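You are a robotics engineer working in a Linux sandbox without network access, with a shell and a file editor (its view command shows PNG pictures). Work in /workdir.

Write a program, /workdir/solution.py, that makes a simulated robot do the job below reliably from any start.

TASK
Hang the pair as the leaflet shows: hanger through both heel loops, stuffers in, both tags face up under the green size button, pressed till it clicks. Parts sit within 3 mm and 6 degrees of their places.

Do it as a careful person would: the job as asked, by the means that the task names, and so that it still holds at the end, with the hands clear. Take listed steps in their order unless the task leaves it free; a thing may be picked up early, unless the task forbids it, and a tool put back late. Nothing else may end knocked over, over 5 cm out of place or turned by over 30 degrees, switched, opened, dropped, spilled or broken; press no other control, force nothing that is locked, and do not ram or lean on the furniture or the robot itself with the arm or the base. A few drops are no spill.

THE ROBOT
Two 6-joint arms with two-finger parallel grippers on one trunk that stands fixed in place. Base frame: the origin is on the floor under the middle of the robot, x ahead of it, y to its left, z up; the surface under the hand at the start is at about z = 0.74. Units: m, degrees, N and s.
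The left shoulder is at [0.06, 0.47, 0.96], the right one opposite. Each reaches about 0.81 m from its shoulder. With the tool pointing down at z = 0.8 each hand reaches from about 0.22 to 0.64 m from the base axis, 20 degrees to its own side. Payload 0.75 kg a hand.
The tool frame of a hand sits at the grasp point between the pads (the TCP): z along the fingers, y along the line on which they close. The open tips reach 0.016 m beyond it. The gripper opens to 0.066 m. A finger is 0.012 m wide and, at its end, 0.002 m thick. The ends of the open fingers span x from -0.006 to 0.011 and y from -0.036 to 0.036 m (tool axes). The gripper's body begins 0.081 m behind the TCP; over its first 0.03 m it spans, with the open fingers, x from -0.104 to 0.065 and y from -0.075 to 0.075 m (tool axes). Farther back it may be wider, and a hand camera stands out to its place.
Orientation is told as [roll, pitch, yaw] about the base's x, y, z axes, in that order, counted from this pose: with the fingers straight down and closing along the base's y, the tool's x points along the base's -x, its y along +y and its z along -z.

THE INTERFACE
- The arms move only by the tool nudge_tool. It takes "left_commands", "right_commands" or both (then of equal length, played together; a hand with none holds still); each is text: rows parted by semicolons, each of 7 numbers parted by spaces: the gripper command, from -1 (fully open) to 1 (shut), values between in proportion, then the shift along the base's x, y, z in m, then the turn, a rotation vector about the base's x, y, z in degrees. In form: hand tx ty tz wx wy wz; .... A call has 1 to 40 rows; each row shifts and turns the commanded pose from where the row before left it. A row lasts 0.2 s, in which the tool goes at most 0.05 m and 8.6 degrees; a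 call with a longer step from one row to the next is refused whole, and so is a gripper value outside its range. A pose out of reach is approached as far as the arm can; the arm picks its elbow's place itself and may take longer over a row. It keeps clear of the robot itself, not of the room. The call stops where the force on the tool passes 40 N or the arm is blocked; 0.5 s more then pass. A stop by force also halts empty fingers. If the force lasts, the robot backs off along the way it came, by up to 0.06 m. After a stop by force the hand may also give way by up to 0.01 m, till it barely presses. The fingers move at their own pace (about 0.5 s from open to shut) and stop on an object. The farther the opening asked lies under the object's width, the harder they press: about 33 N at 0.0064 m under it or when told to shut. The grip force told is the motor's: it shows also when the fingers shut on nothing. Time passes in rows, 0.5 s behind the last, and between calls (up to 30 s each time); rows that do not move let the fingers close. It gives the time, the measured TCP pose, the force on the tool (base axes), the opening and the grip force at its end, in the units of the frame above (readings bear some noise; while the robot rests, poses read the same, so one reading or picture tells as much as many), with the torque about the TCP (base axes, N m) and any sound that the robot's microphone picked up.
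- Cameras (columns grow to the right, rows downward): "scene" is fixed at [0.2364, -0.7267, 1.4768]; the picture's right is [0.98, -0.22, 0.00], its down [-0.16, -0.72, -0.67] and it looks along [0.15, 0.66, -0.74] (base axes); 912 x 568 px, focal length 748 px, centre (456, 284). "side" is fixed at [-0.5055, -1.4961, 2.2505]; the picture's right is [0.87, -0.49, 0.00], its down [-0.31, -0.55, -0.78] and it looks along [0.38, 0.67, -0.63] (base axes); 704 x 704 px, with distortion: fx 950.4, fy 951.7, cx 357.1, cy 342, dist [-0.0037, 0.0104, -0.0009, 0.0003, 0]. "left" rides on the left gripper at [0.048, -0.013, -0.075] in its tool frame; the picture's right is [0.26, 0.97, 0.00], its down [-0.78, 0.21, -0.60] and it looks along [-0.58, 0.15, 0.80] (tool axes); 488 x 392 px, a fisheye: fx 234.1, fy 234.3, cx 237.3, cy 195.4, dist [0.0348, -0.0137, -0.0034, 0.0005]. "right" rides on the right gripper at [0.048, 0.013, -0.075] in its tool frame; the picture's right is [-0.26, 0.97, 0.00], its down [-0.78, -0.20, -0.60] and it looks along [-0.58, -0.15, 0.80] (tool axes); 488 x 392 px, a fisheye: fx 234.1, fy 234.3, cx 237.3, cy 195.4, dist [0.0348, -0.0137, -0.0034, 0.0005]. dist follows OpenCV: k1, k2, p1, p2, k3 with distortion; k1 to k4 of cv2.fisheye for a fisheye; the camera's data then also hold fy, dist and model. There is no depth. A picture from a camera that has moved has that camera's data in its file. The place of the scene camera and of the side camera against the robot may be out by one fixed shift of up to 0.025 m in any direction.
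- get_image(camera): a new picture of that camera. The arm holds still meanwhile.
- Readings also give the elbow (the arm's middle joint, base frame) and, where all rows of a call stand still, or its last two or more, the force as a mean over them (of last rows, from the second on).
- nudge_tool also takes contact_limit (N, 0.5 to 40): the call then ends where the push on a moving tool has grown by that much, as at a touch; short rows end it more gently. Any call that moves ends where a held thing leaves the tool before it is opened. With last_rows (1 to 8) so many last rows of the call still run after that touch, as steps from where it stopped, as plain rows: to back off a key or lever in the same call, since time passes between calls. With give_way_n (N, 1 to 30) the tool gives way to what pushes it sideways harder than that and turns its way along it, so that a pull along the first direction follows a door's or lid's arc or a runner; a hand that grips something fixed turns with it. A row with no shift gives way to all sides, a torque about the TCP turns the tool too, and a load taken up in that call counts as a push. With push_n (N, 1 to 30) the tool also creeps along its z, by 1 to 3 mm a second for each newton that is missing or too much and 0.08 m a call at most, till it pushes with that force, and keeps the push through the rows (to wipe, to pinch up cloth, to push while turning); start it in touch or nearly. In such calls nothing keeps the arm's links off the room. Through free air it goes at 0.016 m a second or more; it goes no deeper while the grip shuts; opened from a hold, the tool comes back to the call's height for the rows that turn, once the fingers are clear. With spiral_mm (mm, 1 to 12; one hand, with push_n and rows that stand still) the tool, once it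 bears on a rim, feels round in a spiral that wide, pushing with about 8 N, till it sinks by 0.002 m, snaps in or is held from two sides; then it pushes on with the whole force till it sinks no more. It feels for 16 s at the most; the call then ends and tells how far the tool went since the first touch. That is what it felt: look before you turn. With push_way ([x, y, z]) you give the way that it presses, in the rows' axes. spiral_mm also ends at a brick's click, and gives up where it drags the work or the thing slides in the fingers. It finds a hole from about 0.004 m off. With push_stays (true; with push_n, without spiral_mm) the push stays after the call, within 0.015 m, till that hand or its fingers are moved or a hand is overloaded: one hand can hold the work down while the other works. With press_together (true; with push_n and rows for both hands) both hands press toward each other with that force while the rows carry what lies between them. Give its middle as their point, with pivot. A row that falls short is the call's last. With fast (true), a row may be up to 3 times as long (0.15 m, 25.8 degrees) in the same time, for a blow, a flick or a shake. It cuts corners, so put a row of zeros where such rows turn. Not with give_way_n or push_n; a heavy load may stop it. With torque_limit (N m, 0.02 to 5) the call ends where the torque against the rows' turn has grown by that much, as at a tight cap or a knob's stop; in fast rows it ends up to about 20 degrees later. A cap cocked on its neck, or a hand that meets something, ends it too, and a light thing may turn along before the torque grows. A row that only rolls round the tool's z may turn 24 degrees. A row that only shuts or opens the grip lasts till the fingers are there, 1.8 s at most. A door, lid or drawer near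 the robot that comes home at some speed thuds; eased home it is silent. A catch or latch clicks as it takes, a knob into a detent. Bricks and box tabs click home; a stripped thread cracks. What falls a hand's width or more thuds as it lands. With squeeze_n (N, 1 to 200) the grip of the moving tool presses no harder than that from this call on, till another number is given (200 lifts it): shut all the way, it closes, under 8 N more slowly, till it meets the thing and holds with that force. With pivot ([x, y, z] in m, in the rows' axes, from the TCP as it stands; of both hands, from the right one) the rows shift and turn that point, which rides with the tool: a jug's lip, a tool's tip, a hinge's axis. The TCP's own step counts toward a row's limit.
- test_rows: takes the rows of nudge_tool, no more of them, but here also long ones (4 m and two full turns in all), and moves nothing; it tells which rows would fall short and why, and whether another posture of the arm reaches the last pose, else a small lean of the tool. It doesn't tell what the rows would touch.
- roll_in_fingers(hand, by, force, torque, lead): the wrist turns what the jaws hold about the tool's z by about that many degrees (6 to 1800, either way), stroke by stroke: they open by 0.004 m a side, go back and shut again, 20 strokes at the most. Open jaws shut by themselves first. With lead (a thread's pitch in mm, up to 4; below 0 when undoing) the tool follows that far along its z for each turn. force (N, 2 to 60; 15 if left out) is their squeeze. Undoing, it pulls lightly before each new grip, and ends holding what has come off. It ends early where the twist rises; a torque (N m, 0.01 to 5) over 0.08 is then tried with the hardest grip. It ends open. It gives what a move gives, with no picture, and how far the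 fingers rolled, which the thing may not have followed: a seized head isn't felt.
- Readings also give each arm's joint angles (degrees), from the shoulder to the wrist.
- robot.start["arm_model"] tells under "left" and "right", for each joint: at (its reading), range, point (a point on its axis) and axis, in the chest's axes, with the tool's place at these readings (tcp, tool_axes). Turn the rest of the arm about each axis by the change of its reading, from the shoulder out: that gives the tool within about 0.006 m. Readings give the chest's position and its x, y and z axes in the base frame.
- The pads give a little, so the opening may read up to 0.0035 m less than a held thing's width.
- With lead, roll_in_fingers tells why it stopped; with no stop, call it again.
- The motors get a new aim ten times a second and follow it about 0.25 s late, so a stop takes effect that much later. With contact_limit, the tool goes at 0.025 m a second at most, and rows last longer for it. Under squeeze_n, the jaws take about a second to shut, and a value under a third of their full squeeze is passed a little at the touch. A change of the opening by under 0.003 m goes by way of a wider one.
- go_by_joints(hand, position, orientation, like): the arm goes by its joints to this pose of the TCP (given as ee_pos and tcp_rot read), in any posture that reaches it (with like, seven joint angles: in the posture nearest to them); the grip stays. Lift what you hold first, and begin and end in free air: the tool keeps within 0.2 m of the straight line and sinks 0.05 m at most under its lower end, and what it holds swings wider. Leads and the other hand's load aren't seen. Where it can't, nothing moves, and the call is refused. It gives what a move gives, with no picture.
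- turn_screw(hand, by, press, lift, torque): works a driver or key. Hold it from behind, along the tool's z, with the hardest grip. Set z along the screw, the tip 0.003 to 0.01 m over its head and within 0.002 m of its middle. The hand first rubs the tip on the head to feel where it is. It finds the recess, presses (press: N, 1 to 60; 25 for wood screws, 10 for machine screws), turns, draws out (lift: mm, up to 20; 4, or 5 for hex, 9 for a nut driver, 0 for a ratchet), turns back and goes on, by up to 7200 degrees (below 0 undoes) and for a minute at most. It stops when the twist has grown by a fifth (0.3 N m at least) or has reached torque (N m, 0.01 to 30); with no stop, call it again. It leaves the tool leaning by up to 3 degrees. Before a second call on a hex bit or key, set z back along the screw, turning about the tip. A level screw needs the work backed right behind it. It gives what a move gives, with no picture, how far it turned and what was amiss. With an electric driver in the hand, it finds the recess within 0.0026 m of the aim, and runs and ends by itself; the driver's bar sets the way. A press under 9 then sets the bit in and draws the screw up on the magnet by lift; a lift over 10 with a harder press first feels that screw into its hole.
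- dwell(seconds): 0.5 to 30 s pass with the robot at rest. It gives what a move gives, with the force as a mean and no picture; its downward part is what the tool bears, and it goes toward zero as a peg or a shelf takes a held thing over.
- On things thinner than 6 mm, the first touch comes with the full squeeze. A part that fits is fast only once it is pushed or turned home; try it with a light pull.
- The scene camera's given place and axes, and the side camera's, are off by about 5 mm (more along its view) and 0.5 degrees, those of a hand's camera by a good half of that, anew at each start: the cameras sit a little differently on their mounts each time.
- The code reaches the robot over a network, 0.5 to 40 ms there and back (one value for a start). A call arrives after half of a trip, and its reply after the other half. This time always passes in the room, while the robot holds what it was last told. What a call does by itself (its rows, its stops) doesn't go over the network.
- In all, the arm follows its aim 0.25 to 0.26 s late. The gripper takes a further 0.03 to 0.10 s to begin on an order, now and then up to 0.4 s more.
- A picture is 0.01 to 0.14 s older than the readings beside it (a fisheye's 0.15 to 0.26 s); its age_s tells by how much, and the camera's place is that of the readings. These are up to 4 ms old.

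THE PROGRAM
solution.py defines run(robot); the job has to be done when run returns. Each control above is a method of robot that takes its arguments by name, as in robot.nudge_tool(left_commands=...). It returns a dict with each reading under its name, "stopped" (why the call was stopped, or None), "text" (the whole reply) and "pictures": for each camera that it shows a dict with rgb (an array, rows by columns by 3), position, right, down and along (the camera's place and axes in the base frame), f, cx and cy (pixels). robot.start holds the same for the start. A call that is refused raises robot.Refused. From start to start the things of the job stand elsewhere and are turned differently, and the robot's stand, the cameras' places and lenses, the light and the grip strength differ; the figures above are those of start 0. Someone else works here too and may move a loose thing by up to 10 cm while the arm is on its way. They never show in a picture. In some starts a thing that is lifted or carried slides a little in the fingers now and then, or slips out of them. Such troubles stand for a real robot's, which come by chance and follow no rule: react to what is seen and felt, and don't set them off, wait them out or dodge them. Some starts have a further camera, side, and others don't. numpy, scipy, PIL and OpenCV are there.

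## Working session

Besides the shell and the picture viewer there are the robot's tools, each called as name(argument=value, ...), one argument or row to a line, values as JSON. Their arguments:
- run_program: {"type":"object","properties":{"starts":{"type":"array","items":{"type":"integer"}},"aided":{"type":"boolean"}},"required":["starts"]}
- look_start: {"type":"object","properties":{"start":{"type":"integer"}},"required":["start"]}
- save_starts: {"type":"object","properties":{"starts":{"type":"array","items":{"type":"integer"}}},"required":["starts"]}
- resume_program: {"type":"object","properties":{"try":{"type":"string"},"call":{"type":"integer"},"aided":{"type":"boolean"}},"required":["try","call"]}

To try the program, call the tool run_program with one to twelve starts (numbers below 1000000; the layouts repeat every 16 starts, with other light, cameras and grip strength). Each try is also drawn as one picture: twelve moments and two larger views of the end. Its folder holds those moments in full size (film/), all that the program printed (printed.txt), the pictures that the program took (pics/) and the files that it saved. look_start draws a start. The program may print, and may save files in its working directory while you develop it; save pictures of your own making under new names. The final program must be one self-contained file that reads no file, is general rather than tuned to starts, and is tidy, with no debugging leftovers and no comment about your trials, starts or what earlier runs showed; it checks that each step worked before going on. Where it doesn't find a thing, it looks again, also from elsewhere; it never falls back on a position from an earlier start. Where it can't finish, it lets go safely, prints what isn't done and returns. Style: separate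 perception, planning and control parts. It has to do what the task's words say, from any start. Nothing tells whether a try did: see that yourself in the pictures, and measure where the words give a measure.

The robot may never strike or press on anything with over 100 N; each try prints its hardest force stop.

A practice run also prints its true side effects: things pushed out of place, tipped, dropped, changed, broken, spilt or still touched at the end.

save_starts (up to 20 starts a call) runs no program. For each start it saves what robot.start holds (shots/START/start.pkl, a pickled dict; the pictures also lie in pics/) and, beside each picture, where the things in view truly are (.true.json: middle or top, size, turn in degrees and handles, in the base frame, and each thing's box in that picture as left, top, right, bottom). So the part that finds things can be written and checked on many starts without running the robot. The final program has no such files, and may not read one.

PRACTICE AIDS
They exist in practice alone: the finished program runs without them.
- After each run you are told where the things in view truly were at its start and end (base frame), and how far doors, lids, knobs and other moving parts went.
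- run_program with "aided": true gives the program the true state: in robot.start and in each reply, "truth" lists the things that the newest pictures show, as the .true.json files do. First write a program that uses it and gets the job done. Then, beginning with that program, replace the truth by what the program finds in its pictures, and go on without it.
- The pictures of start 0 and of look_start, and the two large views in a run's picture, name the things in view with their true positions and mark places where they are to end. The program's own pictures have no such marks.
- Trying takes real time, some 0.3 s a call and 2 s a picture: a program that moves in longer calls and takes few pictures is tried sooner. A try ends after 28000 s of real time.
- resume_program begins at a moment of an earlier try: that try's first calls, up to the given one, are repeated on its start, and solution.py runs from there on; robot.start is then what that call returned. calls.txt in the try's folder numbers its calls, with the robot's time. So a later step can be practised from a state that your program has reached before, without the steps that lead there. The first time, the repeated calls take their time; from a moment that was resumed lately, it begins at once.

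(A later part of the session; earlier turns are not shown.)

```bash
cd /workdir; awk '($1>=186 && $1<=209) || ($1>=134 && $1<=154) || ($1>=402 && $1<=455)' runs/017_start3/log.txt | sed -E 's/dq \[[^]]*\] //; s/qe \[[^]]*\] //' | cut -c1-165; cd dev; python cmp.py 017_start3 $(awk '$1>=190 && $1<=213 && $2=="pic"{print $3}' ../runs/017_start3/log.txt) | grep -E "pic|left shoe" | tr '\n' ' ' | sed 's/pic/\npic/g; s/  */ /g; s/jig \[[^]]*\] *-\?[0-9.]*//g'
```

```text
 136.2     mv r n6 31.4mm err [ 0.4 -0.6  1. ] [-0.1  0.   0.1] trim [-0.35  0.11  0.05  0.12] el 128 F [-2.6, -1.5, -1.1]
 136.2   pic 28 call 66 right 0.2s rig:0.52/248/1 han:-0.35/2/0! stu:-0.24/5/0! *lef:0.41/220/1
 136.2    steered [-0.35 -0.68  1.09] [0.12 0.14 0.16]
 137.7   shut 25 gap 55.0 22.4
 137.7   pic 29 call 68 right 0.1s *lef:0.39/201/1 rig:0.48/185/0 stu:-0.27/4/0!
 137.7      in hand [-0.66  0.52  0.68] [0.29 0.13 0.31] gap 55.0
 139.6     mv r n3 25.0mm err [-0.3  0.1 -1.1] [0.2 0.1 0. ] trim [-0.41  0.09  0.03  0.12] el 128 F [0.0, 0.5, -6.2]
 139.6   pic 30 call 70 right 0.2s *lef:0.04/180/2!! rig:0.57/141/0 stu:0.28/22/0
 139.6      in hand [-0.66  0.53  0.69] [0.29 0.13 0.31] gap 47.8
 139.6   REFIND True
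 142.3    TEXT stopped in row 5 (right hand): the held thing left the tool; the commanded pose is now the measured one ['stopped in row 5 (right hand): the held thin
 142.3     mv r n39 389.3mm err [-137.1 -360.1  -12.9] [   0.9   -1.2 -128.6] trim [-0.41  0.09  0.03  0.12] el 127 F [2.7, 0.6, 7.0]
 142.3   BRINGFAIL the right arm was stopped: stopped in row 5 (right hand): the held thing left the tool; the commanded pose is now the measured one
 143.2   shut 25 gap 0.1 19.5
 143.2 SETBACK left shoe : the left shoe has slipped
 143.2 UNLOAD left shoe
 144.2   shut 25 gap 0.1 20.0
 148.0     mv r n5 40.0mm err [-1.1 -0.8 -1.3] [ 0.1 -0.1 -0.1] trim [-0.36 -0.04  0.05  0.08] el 125 F [2.7, 1.4, -0.8]
 148.0   pic 31 call 76 scene 0.2s rig:0.41/30/0 jig:0.69/52/0 stu:0.46/60/0 stu:0.68/58/0 gre:0.46/27/0 yel:0.48/20/0 red:0.43/19/0
 153.0     mv r n18 325.8mm err [ 0.1 -0.3 -1.1] [ 0.1 -0.1  0.1] trim [-0.31 -0.13  0.07  0.05] el 122 F [2.8, 5.5, 2.1]
 153.0   pic 32 call 78 scene 0.3s res:0.38/167/1 rig:0.59/260/0 jig:0.72/260/0 han:0.74/180/0 stu:0.50/60/0 stu:0.69/58/0 bar:0.67/119/0 kra:0.63/117/0 gre:0.46/27/
 153.0   pic 33 call 79 side 0.3s res:0.47/239/1 rig:0.52/260/1 jig:0.58/229/0 han:0.60/199/1 stu:0.72/60/0 kra:0.72/149/0 bar:0.60/144/0 stu:0.37/59/0 red:0.53/27/0
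 153.0   discover left shoe ['scene', 'side'] True [ 374. -377.  740.] -129 tilt 0
 153.0 CARRY left shoe right final tip [64.  0. 48.] lean 15b roll 0 cost 0.9 from [ 374. -377.  740.] -129 to [ 400. -107.  740.] -0 call 79
 187.9     mv r n5 30.3mm err [-0.6 -0.4  0.7] [ 0.  -0.3  0.2] trim [-0.43 -0.3   0.17 -0.45] el 73 F [-6.9, -8.3, -1.7]
 187.9   pic 41 call 96 right 0.2s *lef:0.39/222/1 han:0.50/62/1 res:0.38/36/1 jig:0.36/155/0 bar:0.56/199/0 kra:0.64/91/1
 187.9      in hand [ 0.01  0.31 -0.32] [ 0.21 -0.07  0.67] gap 54.9
 187.9    steered [-0.33 -0.56  0.72] [ 0.34 -0.14  0.17]
 189.8     mv r n3 14.5mm err [ 0.8  1.3 -0.1] [ 0.2 -0.3 -0. ] trim [-0.47 -0.29  0.16 -0.42] el 76 F [7.0, 8.4, -1.6]
 191.0     mv r n1 1.5mm err [0.  0.7 0.3] [ 0.2 -0.1 -0. ] trim [-0.47 -0.29  0.16 -0.42] el 76 F [1.5, 2.5, -2.6]
 191.0   pic 42 call 99 right 0.2s *lef:0.37/219/1 han:0.48/90/1 res:0.36/57/0 jig:0.22/161/2! bar:0.55/193/1 kra:0.60/48/1
 191.0      in hand [-0.11  0.28 -0.29] [ 0.26 -0.24  0.69] gap 54.9
 191.0    steered [ 0.82 -0.11 -0.46] [0.34 0.13 0.12]
 192.9     mv r n3 13.9mm err [ 1.4  0.1 -0.4] [ 0.  -0.1 -0.2] trim [-0.55 -0.27  0.13 -0.34] el 80 F [-4.3, -5.7, -2.9]
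 194.0     mv r n1 1.4mm err [ 0.6 -0.5  0.9] [-0.  -0.1 -0.2] trim [-0.55 -0.27  0.13 -0.34] el 80 F [2.2, 1.4, -0.6]
 194.0   pic 43 call 102 right 0.2s *lef:0.36/218/0 han:0.50/174/2 jig:0.10/190/1!! res:0.38/73/0 rig:-0.24/5/0! bar:0.52/174/0 kra:-0.17/12/0!
 194.0      in hand [-0.15  0.25 -0.2 ] [ 0.3  -0.21  0.74] gap 54.9
 195.3     mv r n1 1.9mm err [ 0.8 -0.1  0.3] [-0.1 -0.  -0.1] trim [-0.55 -0.27  0.13 -0.34] el 80 F [7.7, 7.8, -1.8]
 195.3   pic 44 call 104 right 0.2s *lef:0.37/220/0 han:0.50/171/0 jig:0.10/190/2!! res:0.37/74/0 rig:-0.24/5/0! bar:0.53/173/0 kra:-0.17/12/0!
 195.3      in hand [-0.18  0.23 -0.13] [ 0.32 -0.18  0.77] gap 54.9
 195.3    steered [ 1.29 -1.12  0.34] [-0.1   0.2  -0.09]
 196.7     mv r n1 3.0mm err [1.7 1.  1.6] [ 0.3 -0.3 -0. ] trim [-0.55 -0.27  0.13 -0.34] el 80 F [5.7, 3.9, -4.2]
 197.8     mv r n1 2.1mm err [1.1 0.4 0.3] [ 0.1 -0.4  0. ] trim [-0.55 -0.27  0.13 -0.34] el 80 F [10.6, 12.4, -2.4]
 198.9     mv r n1 1.3mm err [0.9 0.7 0.5] [ 0.2 -0.2 -0.1] trim [-0.55 -0.27  0.13 -0.34] el 80 F [11.0, 11.1, -2.6]
 198.9   pic 45 call 108 right 0.2s *lef:0.37/221/5 han:0.48/168/2 jig:0.15/193/1!! res:0.38/73/0 rig:-0.35/2/0! bar:0.50/176/1 kra:0.49/17/0
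 198.9      in hand [-0.23  0.21  0.01] [0.35 0.39 0.74] gap 54.9
 198.9   brought left shoe 1.9 mm 0.0 0.6 deg [1.89 0.58 0.49] el 80
 200.3     mv r n1 1.6mm err [0.5 0.2 0. ] [-0.  -0.2 -0.1] trim [-0.55 -0.27  0.13 -0.34] el 80 F [10.8, 11.0, -2.9]
 200.3   pic 46 call 110 right 0.2s *lef:0.37/221/1 han:0.50/164/1 jig:0.16/194/1!! res:0.36/73/0 rig:-0.30/3/0! bar:0.52/172/1 kra:0.44/15/0
 200.3      in hand [-0.28  0.19  0.08] [0.36 0.64 0.75] gap 54.9
 200.3    steered [ 1.15 -0.44 -0.83] [ 0.46 -0.5  -0.03]
 201.6     mv r n1 1.3mm err [0.6 0.3 0.2] [ 0.1 -0.1  0. ] trim [-0.55 -0.27  0.13 -0.34] el 80 F [-0.7, -0.4, -2.4]
 202.7     mv r n1 0.7mm err [0.7 0.3 0.2] [ 0.1 -0.2  0. ] trim [-0.55 -0.27  0.13 -0.34] el 80 F [9.0, 9.6, -2.0]
 203.8     mv r n1 1.5mm err [ 1.4 -0.2  1.5] [ 0.2 -0.2 -0. ] trim [-0.55 -0.27  0.13 -0.34] el 80 F [-0.3, -1.6, -1.5]
 203.8   pic 47 call 114 right 0.2s *lef:0.37/225/1 han:0.47/165/1 jig:0.12/196/2!! res:0.34/76/0 rig:-0.30/3/0! bar:0.51/173/1 kra:0.44/14/0
 203.8      in hand [-0.33  0.18  0.22] [0.36 0.9  0.75] gap 54.9
 203.8   brought left shoe 2.5 mm 0.1 1.0 deg [ 2.87 -0.03 -0.18] el 80
 205.2     mv r n1 2.4mm err [-0.1  0.4 -1. ] [-0.1  0.1  0. ] trim [-0.6  -0.27  0.1  -0.34] el 80 F [4.5, 5.9, -2.4]
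 205.2   pic 48 call 116 right 0.2s *lef:0.38/222/1 han:0.51/162/1 jig:0.14/191/1!! res:0.39/74/0 rig:-0.35/2/0! bar:0.55/174/0 kra:0.52/20/0
 205.2      in hand [-0.35  0.17  0.31] [0.37 1.06 0.77] gap 54.9
 205.2    steered [ 0.84 -0.25 -0.54] [ 0.8  -0.62  0.01]
 206.6     mv r n1 2.2mm err [0.7 1.4 1.5] [ 0.2 -0.1 -0. ] trim [-0.6  -0.27  0.1  -0.34] el 80 F [3.0, 5.0, -1.4]
 207.7     mv r n1 1.7mm err [0.1 1.  0.7] [ 0.1 -0.1  0.1] trim [-0.6  -0.27  0.1  -0.34] el 80 F [5.3, 6.3, -2.8]
 208.8     mv r n1 1.7mm err [ 1.1 -0.2  1.3] [-0.  -0.2  0. ] trim [-0.6  -0.27  0.1  -0.34] el 80 F [0.6, -0.8, -3.3]
 208.8   pic 49 call 120 right 0.2s *lef:0.38/220/1 han:0.49/162/1 jig:0.13/212/2!! res:0.35/71/0 rig:-0.30/3/0! bar:0.52/173/0 kra:0.42/14/0
 208.8      in hand [-0.36  0.15  0.4 ] [0.38 1.26 0.78] gap 54.9
 208.8   brought left shoe 2.0 mm 0.2 0.9 deg [ 2.23 -0.6  -0.46] el 80
 403.2     mv r n17 146.5mm err [0.8 0.8 1.4] [-0.1  0.   0.1] trim [-0.2  -0.14 -0.02  0.2 ] el 86 F [5.9, 4.1, 0.9]
 403.2   pic 105 call 255 right 0.2s *stu:0.55/107/3 rig:0.48/176/6 lef:0.40/260/2 han:0.58/127/2 jig:0.49/168/1 stu:0.50/46/0
 403.2      in hand [-1.28 -0.02  4.18] [-0.05  0.55  0.31] gap 29.8
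 405.2     mv r n3 16.3mm err [ 1.  -0.3  0.8] [-0.  -0.1 -0.1] trim [-0.2  -0.12 -0.02  0.25] el 88 F [1.1, 1.7, -1.8]
 406.4     mv r n1 0.9mm err [ 0. -0. -0.] [-0.1 -0.  -0.1] trim [-0.2  -0.12 -0.02  0.25] el 88 F [0.2, -0.6, -1.7]
 406.4   pic 106 call 258 right 0.2s *stu:0.61/108/0 rig:0.48/163/3 lef:0.41/260/3 han:0.59/146/2 jig:0.47/185/1 stu:0.50/47/0
 406.4      in hand [-1.4  -0.07  4.4 ] [-0.11  0.47 -0.01] gap 29.8
 406.4    steered [ 0.52 -0.84  0.64] [0.12 0.31 0.35]
 409.4    TEXT stopped in row 11 (right hand): the held thing left the tool; the commanded pose is now the measured one ['stopped in row 11 (right hand): the held th
 409.4     mv r n8 48.7mm err [ 0.1 -0.7  0.1] [ 0.1  0.1 -0.1] trim [-0.2  -0.12 -0.02  0.25] el 92 F [-2.9, -2.2, -0.6]
 409.4    steered [-0.04 -0.74  0.18] [ 0.08  0.04 -0.14]
 409.4   BRINGFAIL the right arm was stopped: stopped in row 11 (right hand): the held thing left the tool; the commanded pose is now the measured one
 410.3   shut 12 gap 2.0 1.3
 410.3 SETBACK stuffer : the stuffer has slipped
 410.3 UNLOAD stuffer
 411.2   shut 12 gap 0.1 26.0
 414.3     mv r n5 40.0mm err [4.  2.2 9.6] [ 0.6 -1.   0.3] trim [0.08 0.14 0.06 0.33] el 89 F [11.5, 8.8, 1.1]
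 414.3   pic 107 call 264 scene 0.3s res:0.26/71/0! rig:0.53/260/1 lef:0.50/118/0 jig:0.73/260/0 han:0.73/117/1 bar:0.67/118/0 kra:0.61/74/0
 422.4     mv r n33 373.2mm err [4.5 2.2 8.1] [-1.3 -0.1  0.1] trim [-0.5   0.37 -0.11  0.6 ] el 119 F [3.1, 7.4, 2.7]
 422.4   pic 108 call 266 scene 0.3s res:0.39/162/1 rig:0.51/260/1 lef:0.52/234/0 jig:0.71/260/0 han:0.71/148/1 stu:0.49/24/0 bar:0.66/118/0 kra:0.63/118/0 gre:0.46/
 422.4   pic 109 call 267 side 0.3s res:0.50/238/1 lef:0.40/260/3 rig:0.42/260/2 jig:0.54/230/0 han:0.55/183/0 stu:0.31/31/0 kra:0.72/149/0 bar:0.60/142/0 red:0.55/2
 422.4   discover stuffer ['scene', 'side'] False [ 445. -195.  740.] -180 tilt 0
 428.6     mv r n17 315.2mm err [1.4 2.1 9.5] [-0.9  0.4 -0.1] trim [-0.56  0.6  -0.31  0.6 ] el 90 F [-6.9, -5.5, -5.0]
 428.6   pic 110 call 269 right 0.2s rig:0.43/260/1 han:0.59/260/2 jig:0.51/260/3 res:0.54/101/3 lef:0.43/169/1 bar:0.58/127/1 kra:0.57/114/1
 428.6   discover stuffer ['right'] False [ 445. -195.  740.] -180 tilt 0
 431.9     mv r n8 135.9mm err [0.9 3.4 8.9] [-0.5  0.5  0.3] trim [-0.6   0.6  -0.51  0.6 ] el 77 F [-12.2, -4.2, -6.8]
 431.9   pic 111 call 271 right 0.1s rig:0.40/260/1 lef:0.32/208/2 jig:-0.20/8/0! han:0.25/28/1! stu:0.53/20/0
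 431.9   discover stuffer ['right'] False [ 445. -195.  740.] -180 tilt 0
 437.8     mv r n21 244.5mm err [2.4 1.5 9.3] [-0.4  0.1 -0. ] trim [-0.6   0.6  -0.51  0.6 ] el 129 F [5.4, 5.2, 1.5]
 437.8   pic 112 call 273 right 0.1s jig:-0.42/1/0! rig:0.48/260/1 han:0.20/15/0! lef:0.43/48/1
 437.8   discover stuffer ['right'] True [194.  78. 740.] 73 tilt 0
 437.8 CARRY stuffer right aside tip [ 0.  0. 52.] lean 30b roll 0 cost 8.0 from [194.  78. 740.] 73 to [ 400. -285.  740.] 0 call 273
 449.0     mv r n39 416.8mm err [ 4.7  1.6 12.9] [ 0.4  0.9 -0. ] trim [-0.6  0.6 -0.6  0.6] el 48 F [7.2, 12.9, 0.6]
 449.0   pic 113 call 276 right 0.2s res:0.42/183/1 jig:0.56/47/1 lef:0.38/40/1 rig:-0.42/1/0! kra:0.62/220/1 bar:0.54/180/1 *stu:0.03/57/8!!
 449.0   pic 114 call 277 scene 0.3s res:0.32/110/0 rig:0.51/260/1 lef:0.53/229/0 jig:0.71/260/0 han:0.72/149/1 stu:0.53/23/0 bar:0.66/118/0 kra:0.66/118/0 gre:0.46/
 449.0   pic 115 call 278 side 0.4s res:0.60/223/1 lef:0.40/260/2 rig:0.40/260/1 jig:0.59/225/0 han:0.55/180/0 stu:0.32/33/0 stu:-0.11/24/0!! kra:0.69/138/0 bar:0.61
 449.0   discover stuffer ['scene', 'side', 'right'] True [ 187. -127.  740.] -8 tilt 0
 449.0 SETBACK stuffer : the stuffer has moved
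 453.8     mv r n5 40.0mm err [ 2.   3.4 16.1] [0.8 1.  0.4] trim [-0.6  0.6 -0.6  0.6] el 38 F [-10.3, -20.1, -4.9]
 453.8   pic 116 call 280 scene 0.3s res:0.32/130/0 rig:0.51/260/1 lef:0.53/231/0 jig:0.71/260/0 han:0.71/149/1 stu:0.23/30/0! stu:0.52/23/0 bar:0.66/118/0 kra:0.64/
 453.8 SETBACK left shoe : no hand can bring the left shoe

pic 42 right  left shoe est [482.7 -93.1 741.1] -0.0 true [483. -93.] 0.739 1.0 
pic 43 right  left shoe est [ 483.2 -108.7 741.9] -0.2 true [ 484. -108.] 0.74 1.0 
pic 44 right  left shoe est [ 483. -108.7 741.8] -0.2 true [ 484. -108.] 0.74 1.0 
pic 45 right  left shoe est [ 483.7 -106.8 741. ] -0.1 true [ 484. -107.] 0.74 1.0 
pic 46 right  left shoe est [ 483.5 -107.4 741. ] -0.2 true [ 484. -107.] 0.74 1.0 
pic 47 right  left shoe est [ 484.6 -107.3 741. ] 0.0 true [ 485. -108.] 0.74 1.0 
pic 48 right  left shoe est [ 483.3 -106.8 741.3] -0.1 true [ 483. -107.] 0.741 1.0 
pic 49 right  left shoe est [ 483.9 -107.9 740.5] 0.0 true [ 484. -108.] 0.74 1.0 
pic 50 right  left shoe est [ 483.6 -108.3 740.7] 0.1 true [ 484. -109.] 0.74 1.0 
pic 51 scene  left shoe est [ 483.5 -108.6 740.4] 0.1 true [ 484. -109.] 0.74 1.0 
```

```bash
cd /workdir/dev; python cmp.py 017_start3 v 45 30 106 110
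```

```text
(no output)
```

View /workdir/v/o.png

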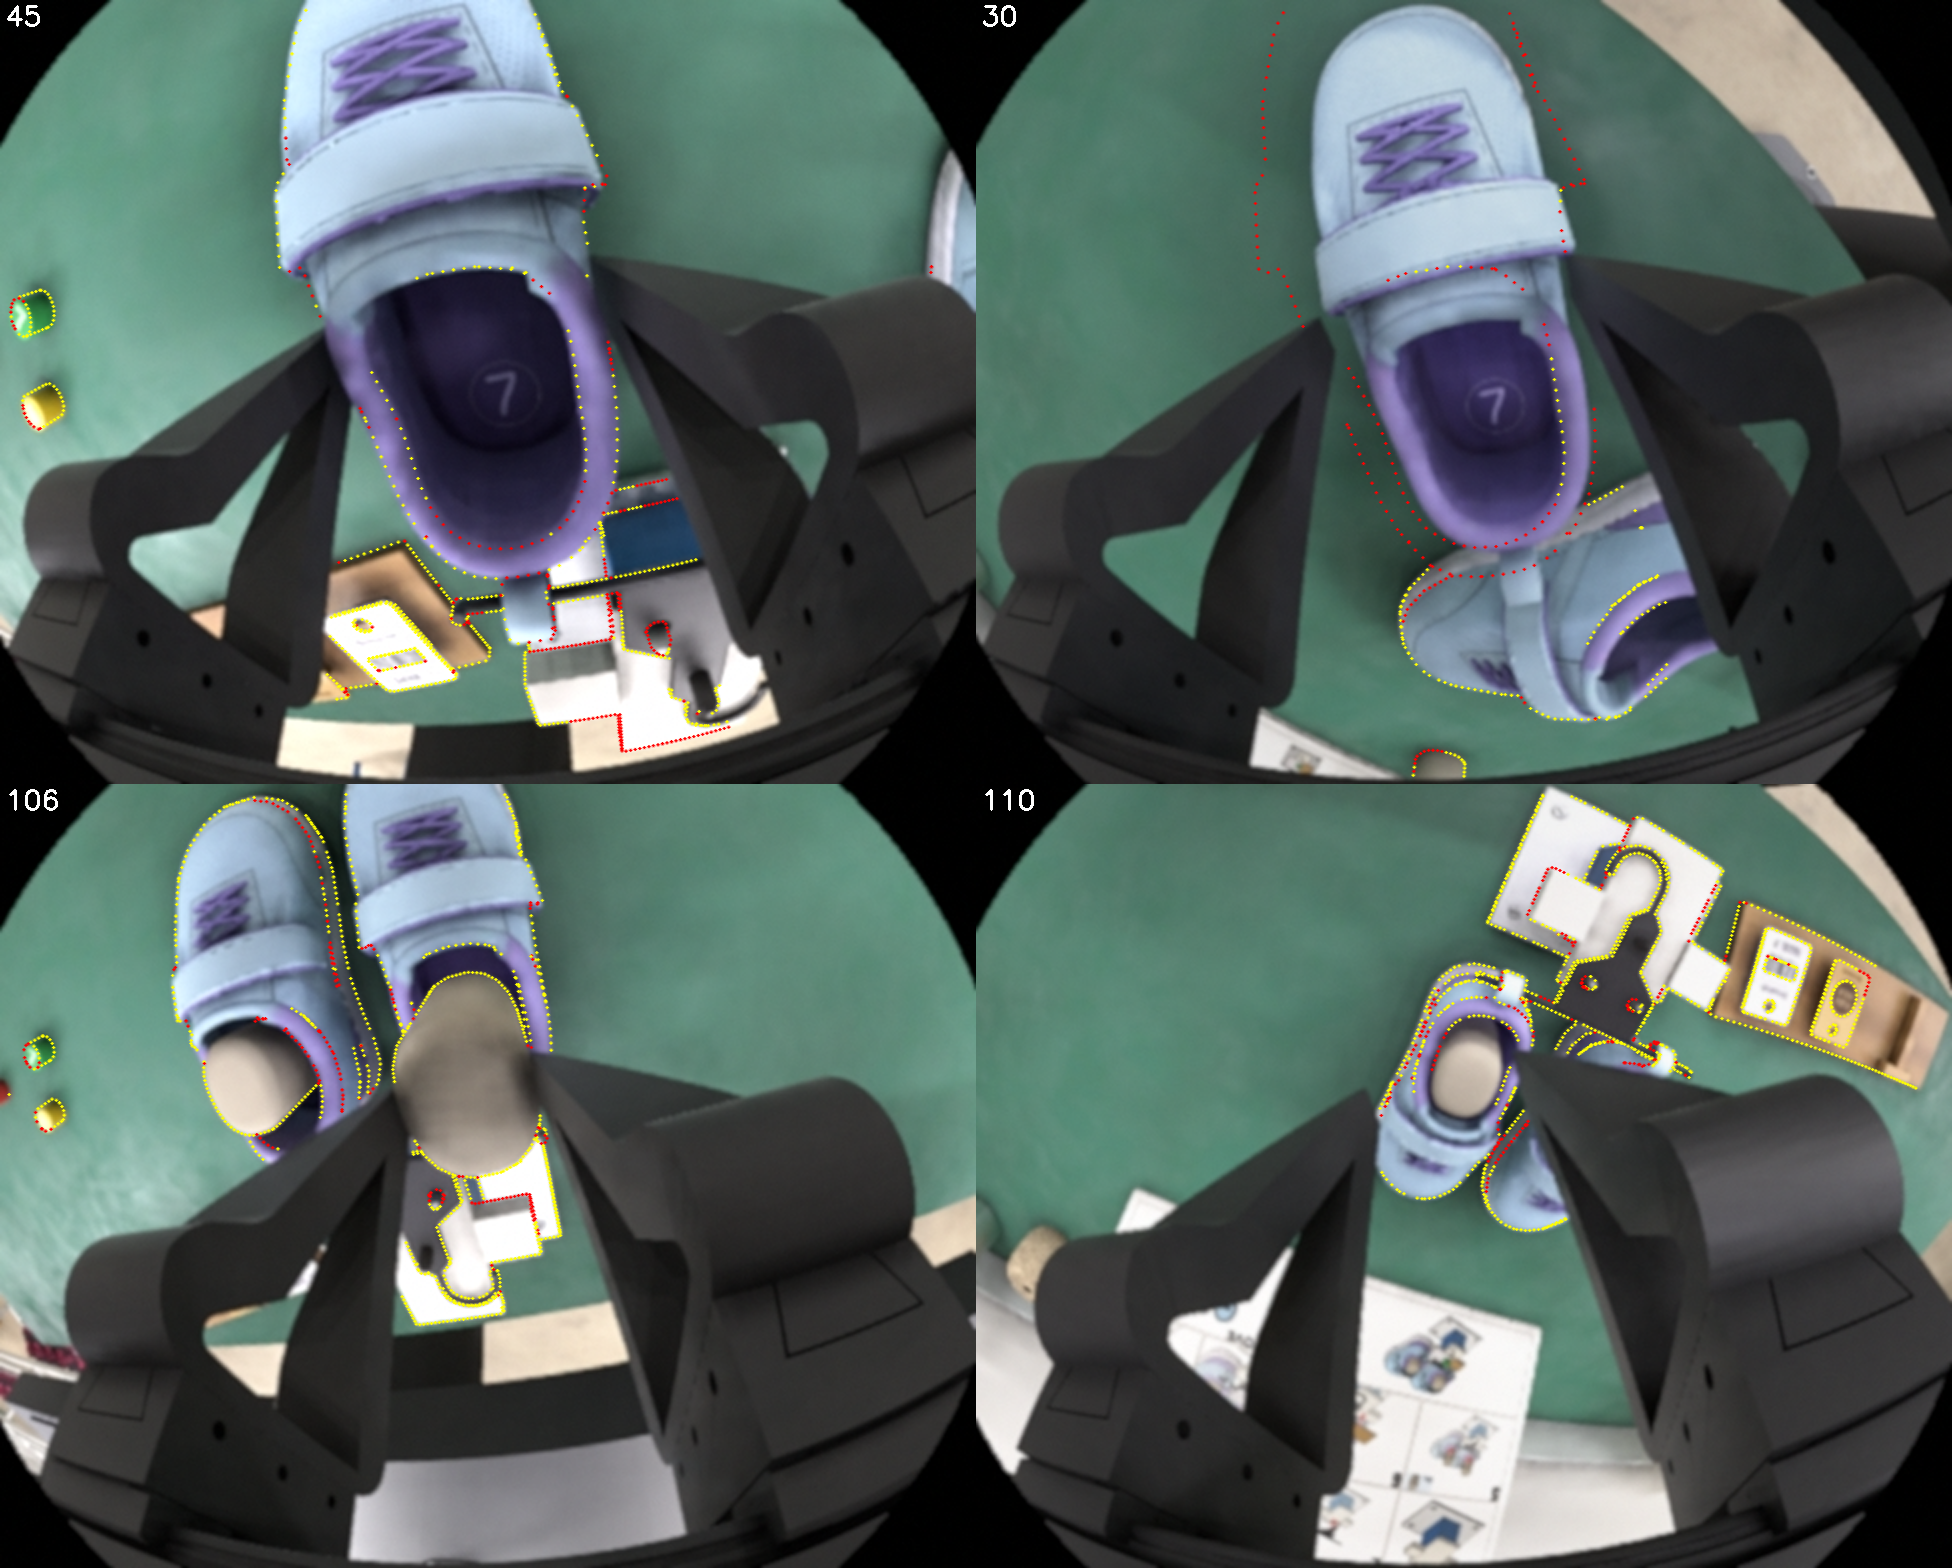

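```bash
cd /workdir; ls; wc -l src/* dev/*.py; cat src/00_head* src/10_arm* src/20_mesh*
```

```text
dev
pics
runs
shots
solution.py
src
start0
v
   126 src/00_head.py
    89 src/10_arm.py
   130 src/20_mesh.py
   178 src/25_parts.py
   303 src/30_camera.py
   184 src/40_belief.py
   115 src/45_detect.py
   222 src/50_eyes.py
   463 src/60_plan.py
   160 src/70_control.py
   302 src/80_job.py
    21 dev/a1.py
    12 dev/a10.py
    15 dev/a2.py
    11 dev/a3.py
    15 dev/a4.py
    21 dev/a5.py
    19 dev/a6.py
     5 dev/a7.py
    23 dev/a8.py
    19 dev/a9.py
    14 dev/aerr.py
     7 dev/b1.py
    78 dev/ba.py
     4 dev/build.py
    52 dev/cmp.py
    94 dev/debug.py
    19 dev/e1.py
    19 dev/e2.py
    21 dev/e3.py
    50 dev/e4.py
    21 dev/e5.py
    20 dev/e6.py
    11 dev/e7.py
    24 dev/e8.py
    20 dev/e9.py
   127 dev/exlib.py
    25 dev/fall.py
    29 dev/fing.py
    10 dev/fjig.py
    18 dev/frest.py
    54 dev/fshoe.py
    26 dev/fshoe2.py
    49 dev/leaf.py
     8 dev/lib.py
    15 dev/mont.py
   198 dev/old30.py
    15 dev/plot.py
    62 dev/shapes.py
    17 dev/t1.py
    10 dev/t10.py
    27 dev/t2.py
    32 dev/t3.py
    19 dev/t4.py
    37 dev/t5.py
    11 dev/t6.py
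    17 dev/t7.py
    23 dev/t8.py
    23 dev/t9.py
    30 dev/tl.py
  3769 total
"""Hang a pair of trainers on a studded hanger, as the leaflet shows.

The file has four parts: models (arm, parts), perception (edge fitting into one Gaussian
estimate of arms, cameras and things), planning (grasps, relays, paths) and control (moves,
visual servoing, the steps of the job).  Lengths are in metres and angles in radians, except
in the shapes of the parts (millimetres) and where a name or comment says degrees.
"""
import os

os.environ.setdefault("OMP_NUM_THREADS", "1")
os.environ.setdefault("OPENBLAS_NUM_THREADS", "1")

import collections
import itertools
import math
from dataclasses import dataclass, field

import cv2
import numpy as np
from scipy.spatial.transform import Rotation

MM = 0.001
DEG = math.pi / 180
TABLE_Z = 0.74
HANDS = ("left", "right")
UP = np.array([0.0, 0.0, 1.0])


# ======================================================================================
# Geometry
# ======================================================================================

def rot(vector):
    """Rotation matrix of a rotation vector."""
    return cv2.Rodrigues(np.asarray(vector, float))[0]


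def rotvec(matrix):
    return Rotation.from_matrix(matrix).as_rotvec()


def rot_x(a):
    c, s = math.cos(a), math.sin(a)
    return np.array([[1, 0, 0], [0, c, -s], [0, s, c]])


def rot_y(a):
    c, s = math.cos(a), math.sin(a)
    return np.array([[c, 0, s], [0, 1, 0], [-s, 0, c]])


def rot_z(a):
    c, s = math.cos(a), math.sin(a)
    return np.array([[c, -s, 0], [s, c, 0], [0, 0, 1]])


def frame(position=(0, 0, 0), rotation=None):
    pose = np.eye(4)
    pose[:3, 3] = position
    if rotation is not None:
        pose[:3, :3] = rotation
    return pose


def flat(x, y, z=0.0, yaw=0.0):
    """A level pose."""
    return frame((x, y, z), rot_z(yaw))


def inverse(pose):
    return frame(-pose[:3, :3].T @ pose[:3, 3], pose[:3, :3].T)


def apply(pose, points):
    return np.asarray(points) @ pose[:3, :3].T + pose[:3, 3]


def shifted(pose, shift):
    return frame(pose[:3, 3] + shift, pose[:3, :3])


def raised(pose, height):
    return shifted(pose, UP * height)


def twisted(pose, twist):
    """The pose shifted by twist[:3] and turned about its own origin by twist[3:]."""
    return frame(pose[:3, 3] + twist[:3], rot(twist[3:]) @ pose[:3, :3])


def twist_between(start, end):
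    return np.r_[end[:3, 3] - start[:3, 3], rotvec(end[:3, :3] @ start[:3, :3].T)]


def yaw_of(pose):
    return math.atan2(pose[1, 0], pose[0, 0])


def tilt_of(pose):
    return math.acos(min(1.0, max(-1.0, pose[2, 2])))


def wrap(angle, period=2 * math.pi):
    return (angle + period / 2) % period - period / 2


def unit(vectors):
    return vectors / (np.linalg.norm(vectors, axis=-1, keepdims=True) + 1e-12)


def skew(v):
    return np.array([[0, -v[2], v[1]], [v[2], 0, -v[0]], [-v[1], v[0], 0]])


def lever(offset):
    """Maps a twist about one point to the same motion told about a point `offset` away."""
    matrix = np.eye(6)
    matrix[:3, 3:] = -skew(offset)
    return matrix


def orthonormal(matrix):
    u, _, vt = np.linalg.svd(matrix)
    return u @ vt


# ======================================================================================
# Models: the arms
# ======================================================================================

SHOULDER = np.array([0.06, 0.47, 0.96])
UPPER_ARM = np.array([0.06, 0.0, 0.3])
FOREARM = 0.3
LONGEST_SPAN = 0.6045
HAND_LENGTH = 0.1997
FULL_GAP = 0.066
FINGERTIP = np.array([3.6, 0.0, 15.0]) * MM
TOOL_DOWN = np.diag([-1.0, 1.0, -1.0])

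# Joint ranges that the plans keep to.  The elbow's lower end keeps the arm short of full stretch.
JOINT_LOW = np.array([-135, -100, 30, -110, 12, -171]) * DEG
JOINT_HIGH = np.array([135, 66, 170, 110, 122, 171]) * DEG


class Linkage:
    """Kinematics of one arm: waist, shoulder, elbow, forearm roll, wrist bend, wrist roll."""

    def __init__(self, hand):
        self.side = 1 if hand == "left" else -1
        self.shoulder = SHOULDER * (1, self.side, 1)

    def chain(self, joints):
        """The elbow, the wrist, the joint axes and the tool's pose."""
        waist = rot_z(joints[0])
        upper = waist @ rot_y(joints[1])
        fore = upper @ rot_y(joints[2]) @ rot_z(joints[3])
        tool = fore @ rot_y(joints[4]) @ rot_z(joints[5])
        elbow = self.shoulder + upper @ UPPER_ARM
        wrist = elbow + FOREARM * fore[:, 2]
        axes = np.array([UP, waist[:, 1], waist[:, 1], fore[:, 2], fore[:, 1], tool[:, 2]])
        return elbow, wrist, axes, frame(wrist + HAND_LENGTH * tool[:, 2], tool)

    def forward(self, joints):
        return self.chain(joints)[3]

    def jacobian(self, joints):
        elbow, wrist, axes, tool = self.chain(joints)
        arms = tool[:3, 3] - np.array([self.shoulder, self.shoulder, elbow, wrist, wrist, wrist])
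        return np.c_[np.cross(axes, arms), axes].T

    def weight_torques(self, joints):
        """About the torques that the arm's own weight puts on its joints."""
        elbow, wrist, axes, tool = self.chain(joints)
        pivots = np.array([self.shoulder, self.shoulder, elbow, wrist, wrist, wrist])
        links = [(7.8, (self.shoulder + elbow) / 2, 2), (7.4, (elbow + wrist) / 2, 3), (9.8, wrist + 0.07 * tool[:3, 2], 6)]
        return sum(np.sum(np.cross(centre - pivots, -weight * UP) * axes, axis=1) * (np.arange(6) < borne_by)
                   for weight, centre, borne_by in links)

    def solve(self, poses):
        """Joint angles for one tool pose or an array of them; stretched toward it if out of reach."""
        wrist = poses[..., :3, 3] - HAND_LENGTH * poses[..., :3, 2] - self.shoulder
        upper, crank = np.linalg.norm(UPPER_ARM), math.atan2(UPPER_ARM[0], UPPER_ARM[2])
        span = np.clip(np.linalg.norm(wrist, axis=-1), 0.02, LONGEST_SPAN)
        waist = np.arctan2(wrist[..., 1], wrist[..., 0])
        elbow = np.arccos((span ** 2 - upper ** 2 - FOREARM ** 2) / (2 * upper * FOREARM)) + crank
        shoulder = (np.arctan2(np.hypot(wrist[..., 0], wrist[..., 1]), wrist[..., 2]) - crank
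                    - np.arccos((span ** 2 + upper ** 2 - FOREARM ** 2) / (2 * upper * span)))
        cw, sw = np.cos(waist)[..., None], np.sin(waist)[..., None]
        cf, sf = np.cos(shoulder + elbow)[..., None], np.sin(shoulder + elbow)[..., None]
        out = cw * poses[..., 0, :3] + sw * poses[..., 1, :3]
        y = cw * poses[..., 1, :3] - sw * poses[..., 0, :3]
        x, z = cf * out - sf * poses[..., 2, :3], sf * out + cf * poses[..., 2, :3]
        return np.stack([waist, shoulder, elbow, np.arctan2(y[..., 2], x[..., 2]),
                         np.arccos(np.clip(z[..., 2], -1, 1)), np.arctan2(z[..., 1], -z[..., 0])], -1)


def joint_room(joints):
    """The least angle by which the joints lie inside their ranges."""
    return np.minimum(joints - JOINT_LOW, JOINT_HIGH - joints).min(axis=-1)


def read_pose(reply, hand):
    turn = Rotation.from_euler("xyz", reply[hand + "_tcp_rot"], degrees=True).as_matrix()
    return frame(reply[hand + "_ee_pos"], turn @ TOOL_DOWN)


def camera_mount(hand):
    """Nominal pose of a hand's camera in the tool frame."""
    side = 1 if hand == "left" else -1
    axes = np.array([[0.2559 * side, -0.7756, -0.5771],
                     [0.9667, 0.2053 * side, 0.1527 * side],
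                     [0.0, -0.5970, 0.8023]])
    return frame((0.048, -0.0125 * side, -0.075), orthonormal(axes))


# ======================================================================================
# Models: meshes
# ======================================================================================

# Colours of the materials; they are used relative to each other, so a colour cast does no harm.
PALETTE = {
    "table": (74, 107, 92), "white": (221, 215, 207), "metal": (169, 166, 172),
    "blue": (35, 60, 90), "black": (47, 46, 47), "wood": (144, 110, 77),
    "kraft": (207, 168, 114), "print": (105, 83, 70), "cloth": (155, 177, 199),
    "purple": (136, 120, 176), "lining": (52, 45, 81), "sole": (147, 144, 151),
    "pulp": (135, 127, 114), "green": (32, 87, 44), "lit green": (79, 154, 94),
    "yellow": (198, 170, 52), "red": (181, 59, 59), "steel": (144, 140, 144), "unknown": (0, 0, 0),
}
MATERIAL = {name: index for index, name in enumerate(PALETTE)}


class Mesh:
    """Triangles with materials, joined from lofts given in millimetres."""

    def __init__(self, lofts):
        starts = np.cumsum([0] + [len(v) for v, _, _ in lofts])
        self.vertices = np.vstack([v for v, _, _ in lofts]) * MM
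        self.faces = np.vstack([f + s for (_, f, _), s in zip(lofts, starts)])
        self.materials = np.concatenate([m for _, _, m in lofts])
        a, b, c = self.vertices[self.faces].transpose(1, 0, 2)
        self.normals = unit(np.cross(b - a, c - a))
        self.offsets = np.sum(self.normals * a, axis=1)
        pairs = np.sort(self.faces[:, [0, 1, 1, 2, 2, 0]].reshape(-1, 2), axis=1)
        order = np.lexsort(pairs.T)
        self.edges = pairs[order[::2]]
        self.edge_faces = order.reshape(-1, 2) // 3
        one, other = self.edge_faces.T
        crease = np.sum(self.normals[one] * self.normals[other], axis=1) < 0.5
        self.marked = crease | (self.materials[one] != self.materials[other])
        self.centre = (self.vertices.min(0) + self.vertices.max(0)) / 2
        self.radius = np.linalg.norm(self.vertices - self.centre, axis=1).max()

    def placed(self, pose):
        """The mesh at a pose, as a loft for joining it to others."""
        return apply(pose, self.vertices) / MM, self.faces, self.materials

    def surface(self, spacing):
        """Points all over the surface, about one in each cube of that side."""
        corners = self.vertices[self.faces]
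        longest = np.linalg.norm(corners - np.roll(corners, 1, axis=1), axis=2).max(axis=1)
        steps = np.ceil(1.5 * longest / spacing).astype(int)
        clouds = []
        for count in np.unique(steps):
            a, b = np.triu_indices(count + 1)
            shares = np.c_[a, b - a, count - b] / count
            clouds.append((shares @ corners[steps == count]).reshape(-1, 3))
        points = np.vstack(clouds)
        points = points[np.argsort(-np.linalg.norm(points - self.centre, axis=1))]
        cubes = np.floor(points / spacing).astype(np.int64) @ (1, 1 << 16, 1 << 32)
        return points[np.unique(cubes, return_index=True)[1]]


def loft(rings, material, capped=True):
    """Closed surface through rings of points.  The material is one name, or one entry for
    each of first cap, bands and last cap: a name, or a list of names round the ring.  Without
    caps the last ring joins the first."""
    rings = np.asarray(rings, float)
    count, size = rings.shape[:2]
    vertices = rings.reshape(-1, 3)
    here, ahead = np.arange(size), (np.arange(size) + 1) % size
    strips = []
    for k in range(count - 1 if capped else count):
        low, high = k * size, (k + 1) % count * size
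        strips.append(np.r_[np.c_[low + here, low + ahead, high + ahead],
                            np.c_[low + here, high + ahead, high + here]])
    if capped:
        vertices = np.vstack([vertices, rings[0].mean(0), rings[-1].mean(0)])
        hub, last = np.full(size, count * size), (count - 1) * size
        strips = [np.c_[hub, ahead, here]] + strips + [np.c_[hub + 1, last + here, last + ahead]]
    names = [material] * len(strips) if isinstance(material, str) else material
    materials = [np.resize([MATERIAL[m] for m in np.atleast_1d(name)], len(strip))
                 for name, strip in zip(names, strips)]
    faces = np.vstack(strips)
    if np.linalg.det(vertices[faces]).sum() < 0:
        faces = faces[:, ::-1]
    return vertices, faces, np.concatenate(materials)


def level(outline, z):
    outline = np.asarray(outline, float)
    return np.c_[outline, np.full(len(outline), z)]


def prism(outline, bottom, top, material):
    return loft([level(outline, bottom), level(outline, top)], material)


def pierced(outline, hole, bottom, top, material):
    """A plate with a hole; the two outlines have their points in matching order."""
    rings = [level(hole, bottom), level(outline, bottom), level(outline, top), level(hole, top)]
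    return loft(rings, material, capped=False)


def box(x0, x1, y0, y1, bottom, top, material):
    return prism([(x0, y0), (x1, y0), (x1, y1), (x0, y1)], bottom, top, material)


def oval(x, y, half_x, half_y=None, power=2.0, size=16):
    angles = (np.arange(size) + 0.5) * 2 * math.pi / size
    round_ = np.c_[np.cos(angles), np.sin(angles)]
    shape = np.sign(round_) * np.abs(round_) ** (2 / power)
    outward = 2 / (1 + math.cos(math.pi / size))
    return shape * (half_x, half_y or half_x) * outward + (x, y)


def turned(x, y, profile, material, size=16):
    """Body of revolution from (radius, height) pairs."""
    return loft([level(oval(x, y, radius, size=size), z) for radius, z in profile], material)


def tube(path, radius, material, across=UP, size=8):
    path = np.asarray(path, float)
    along = unit(np.gradient(path, axis=0))
    side = unit(np.cross(along, across))
    section = oval(0, 0, radius, size=size)
    rings = (path[:, None] + section[:, :1] * side[:, None]
             + section[:, 1:] * np.cross(along, side)[:, None])
    return loft(rings, material)


def mirrored(half):
    """A whole outline from its half on the side of positive y."""
    return list(half) + [(x, -y) for x, y in reversed(half)]
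```

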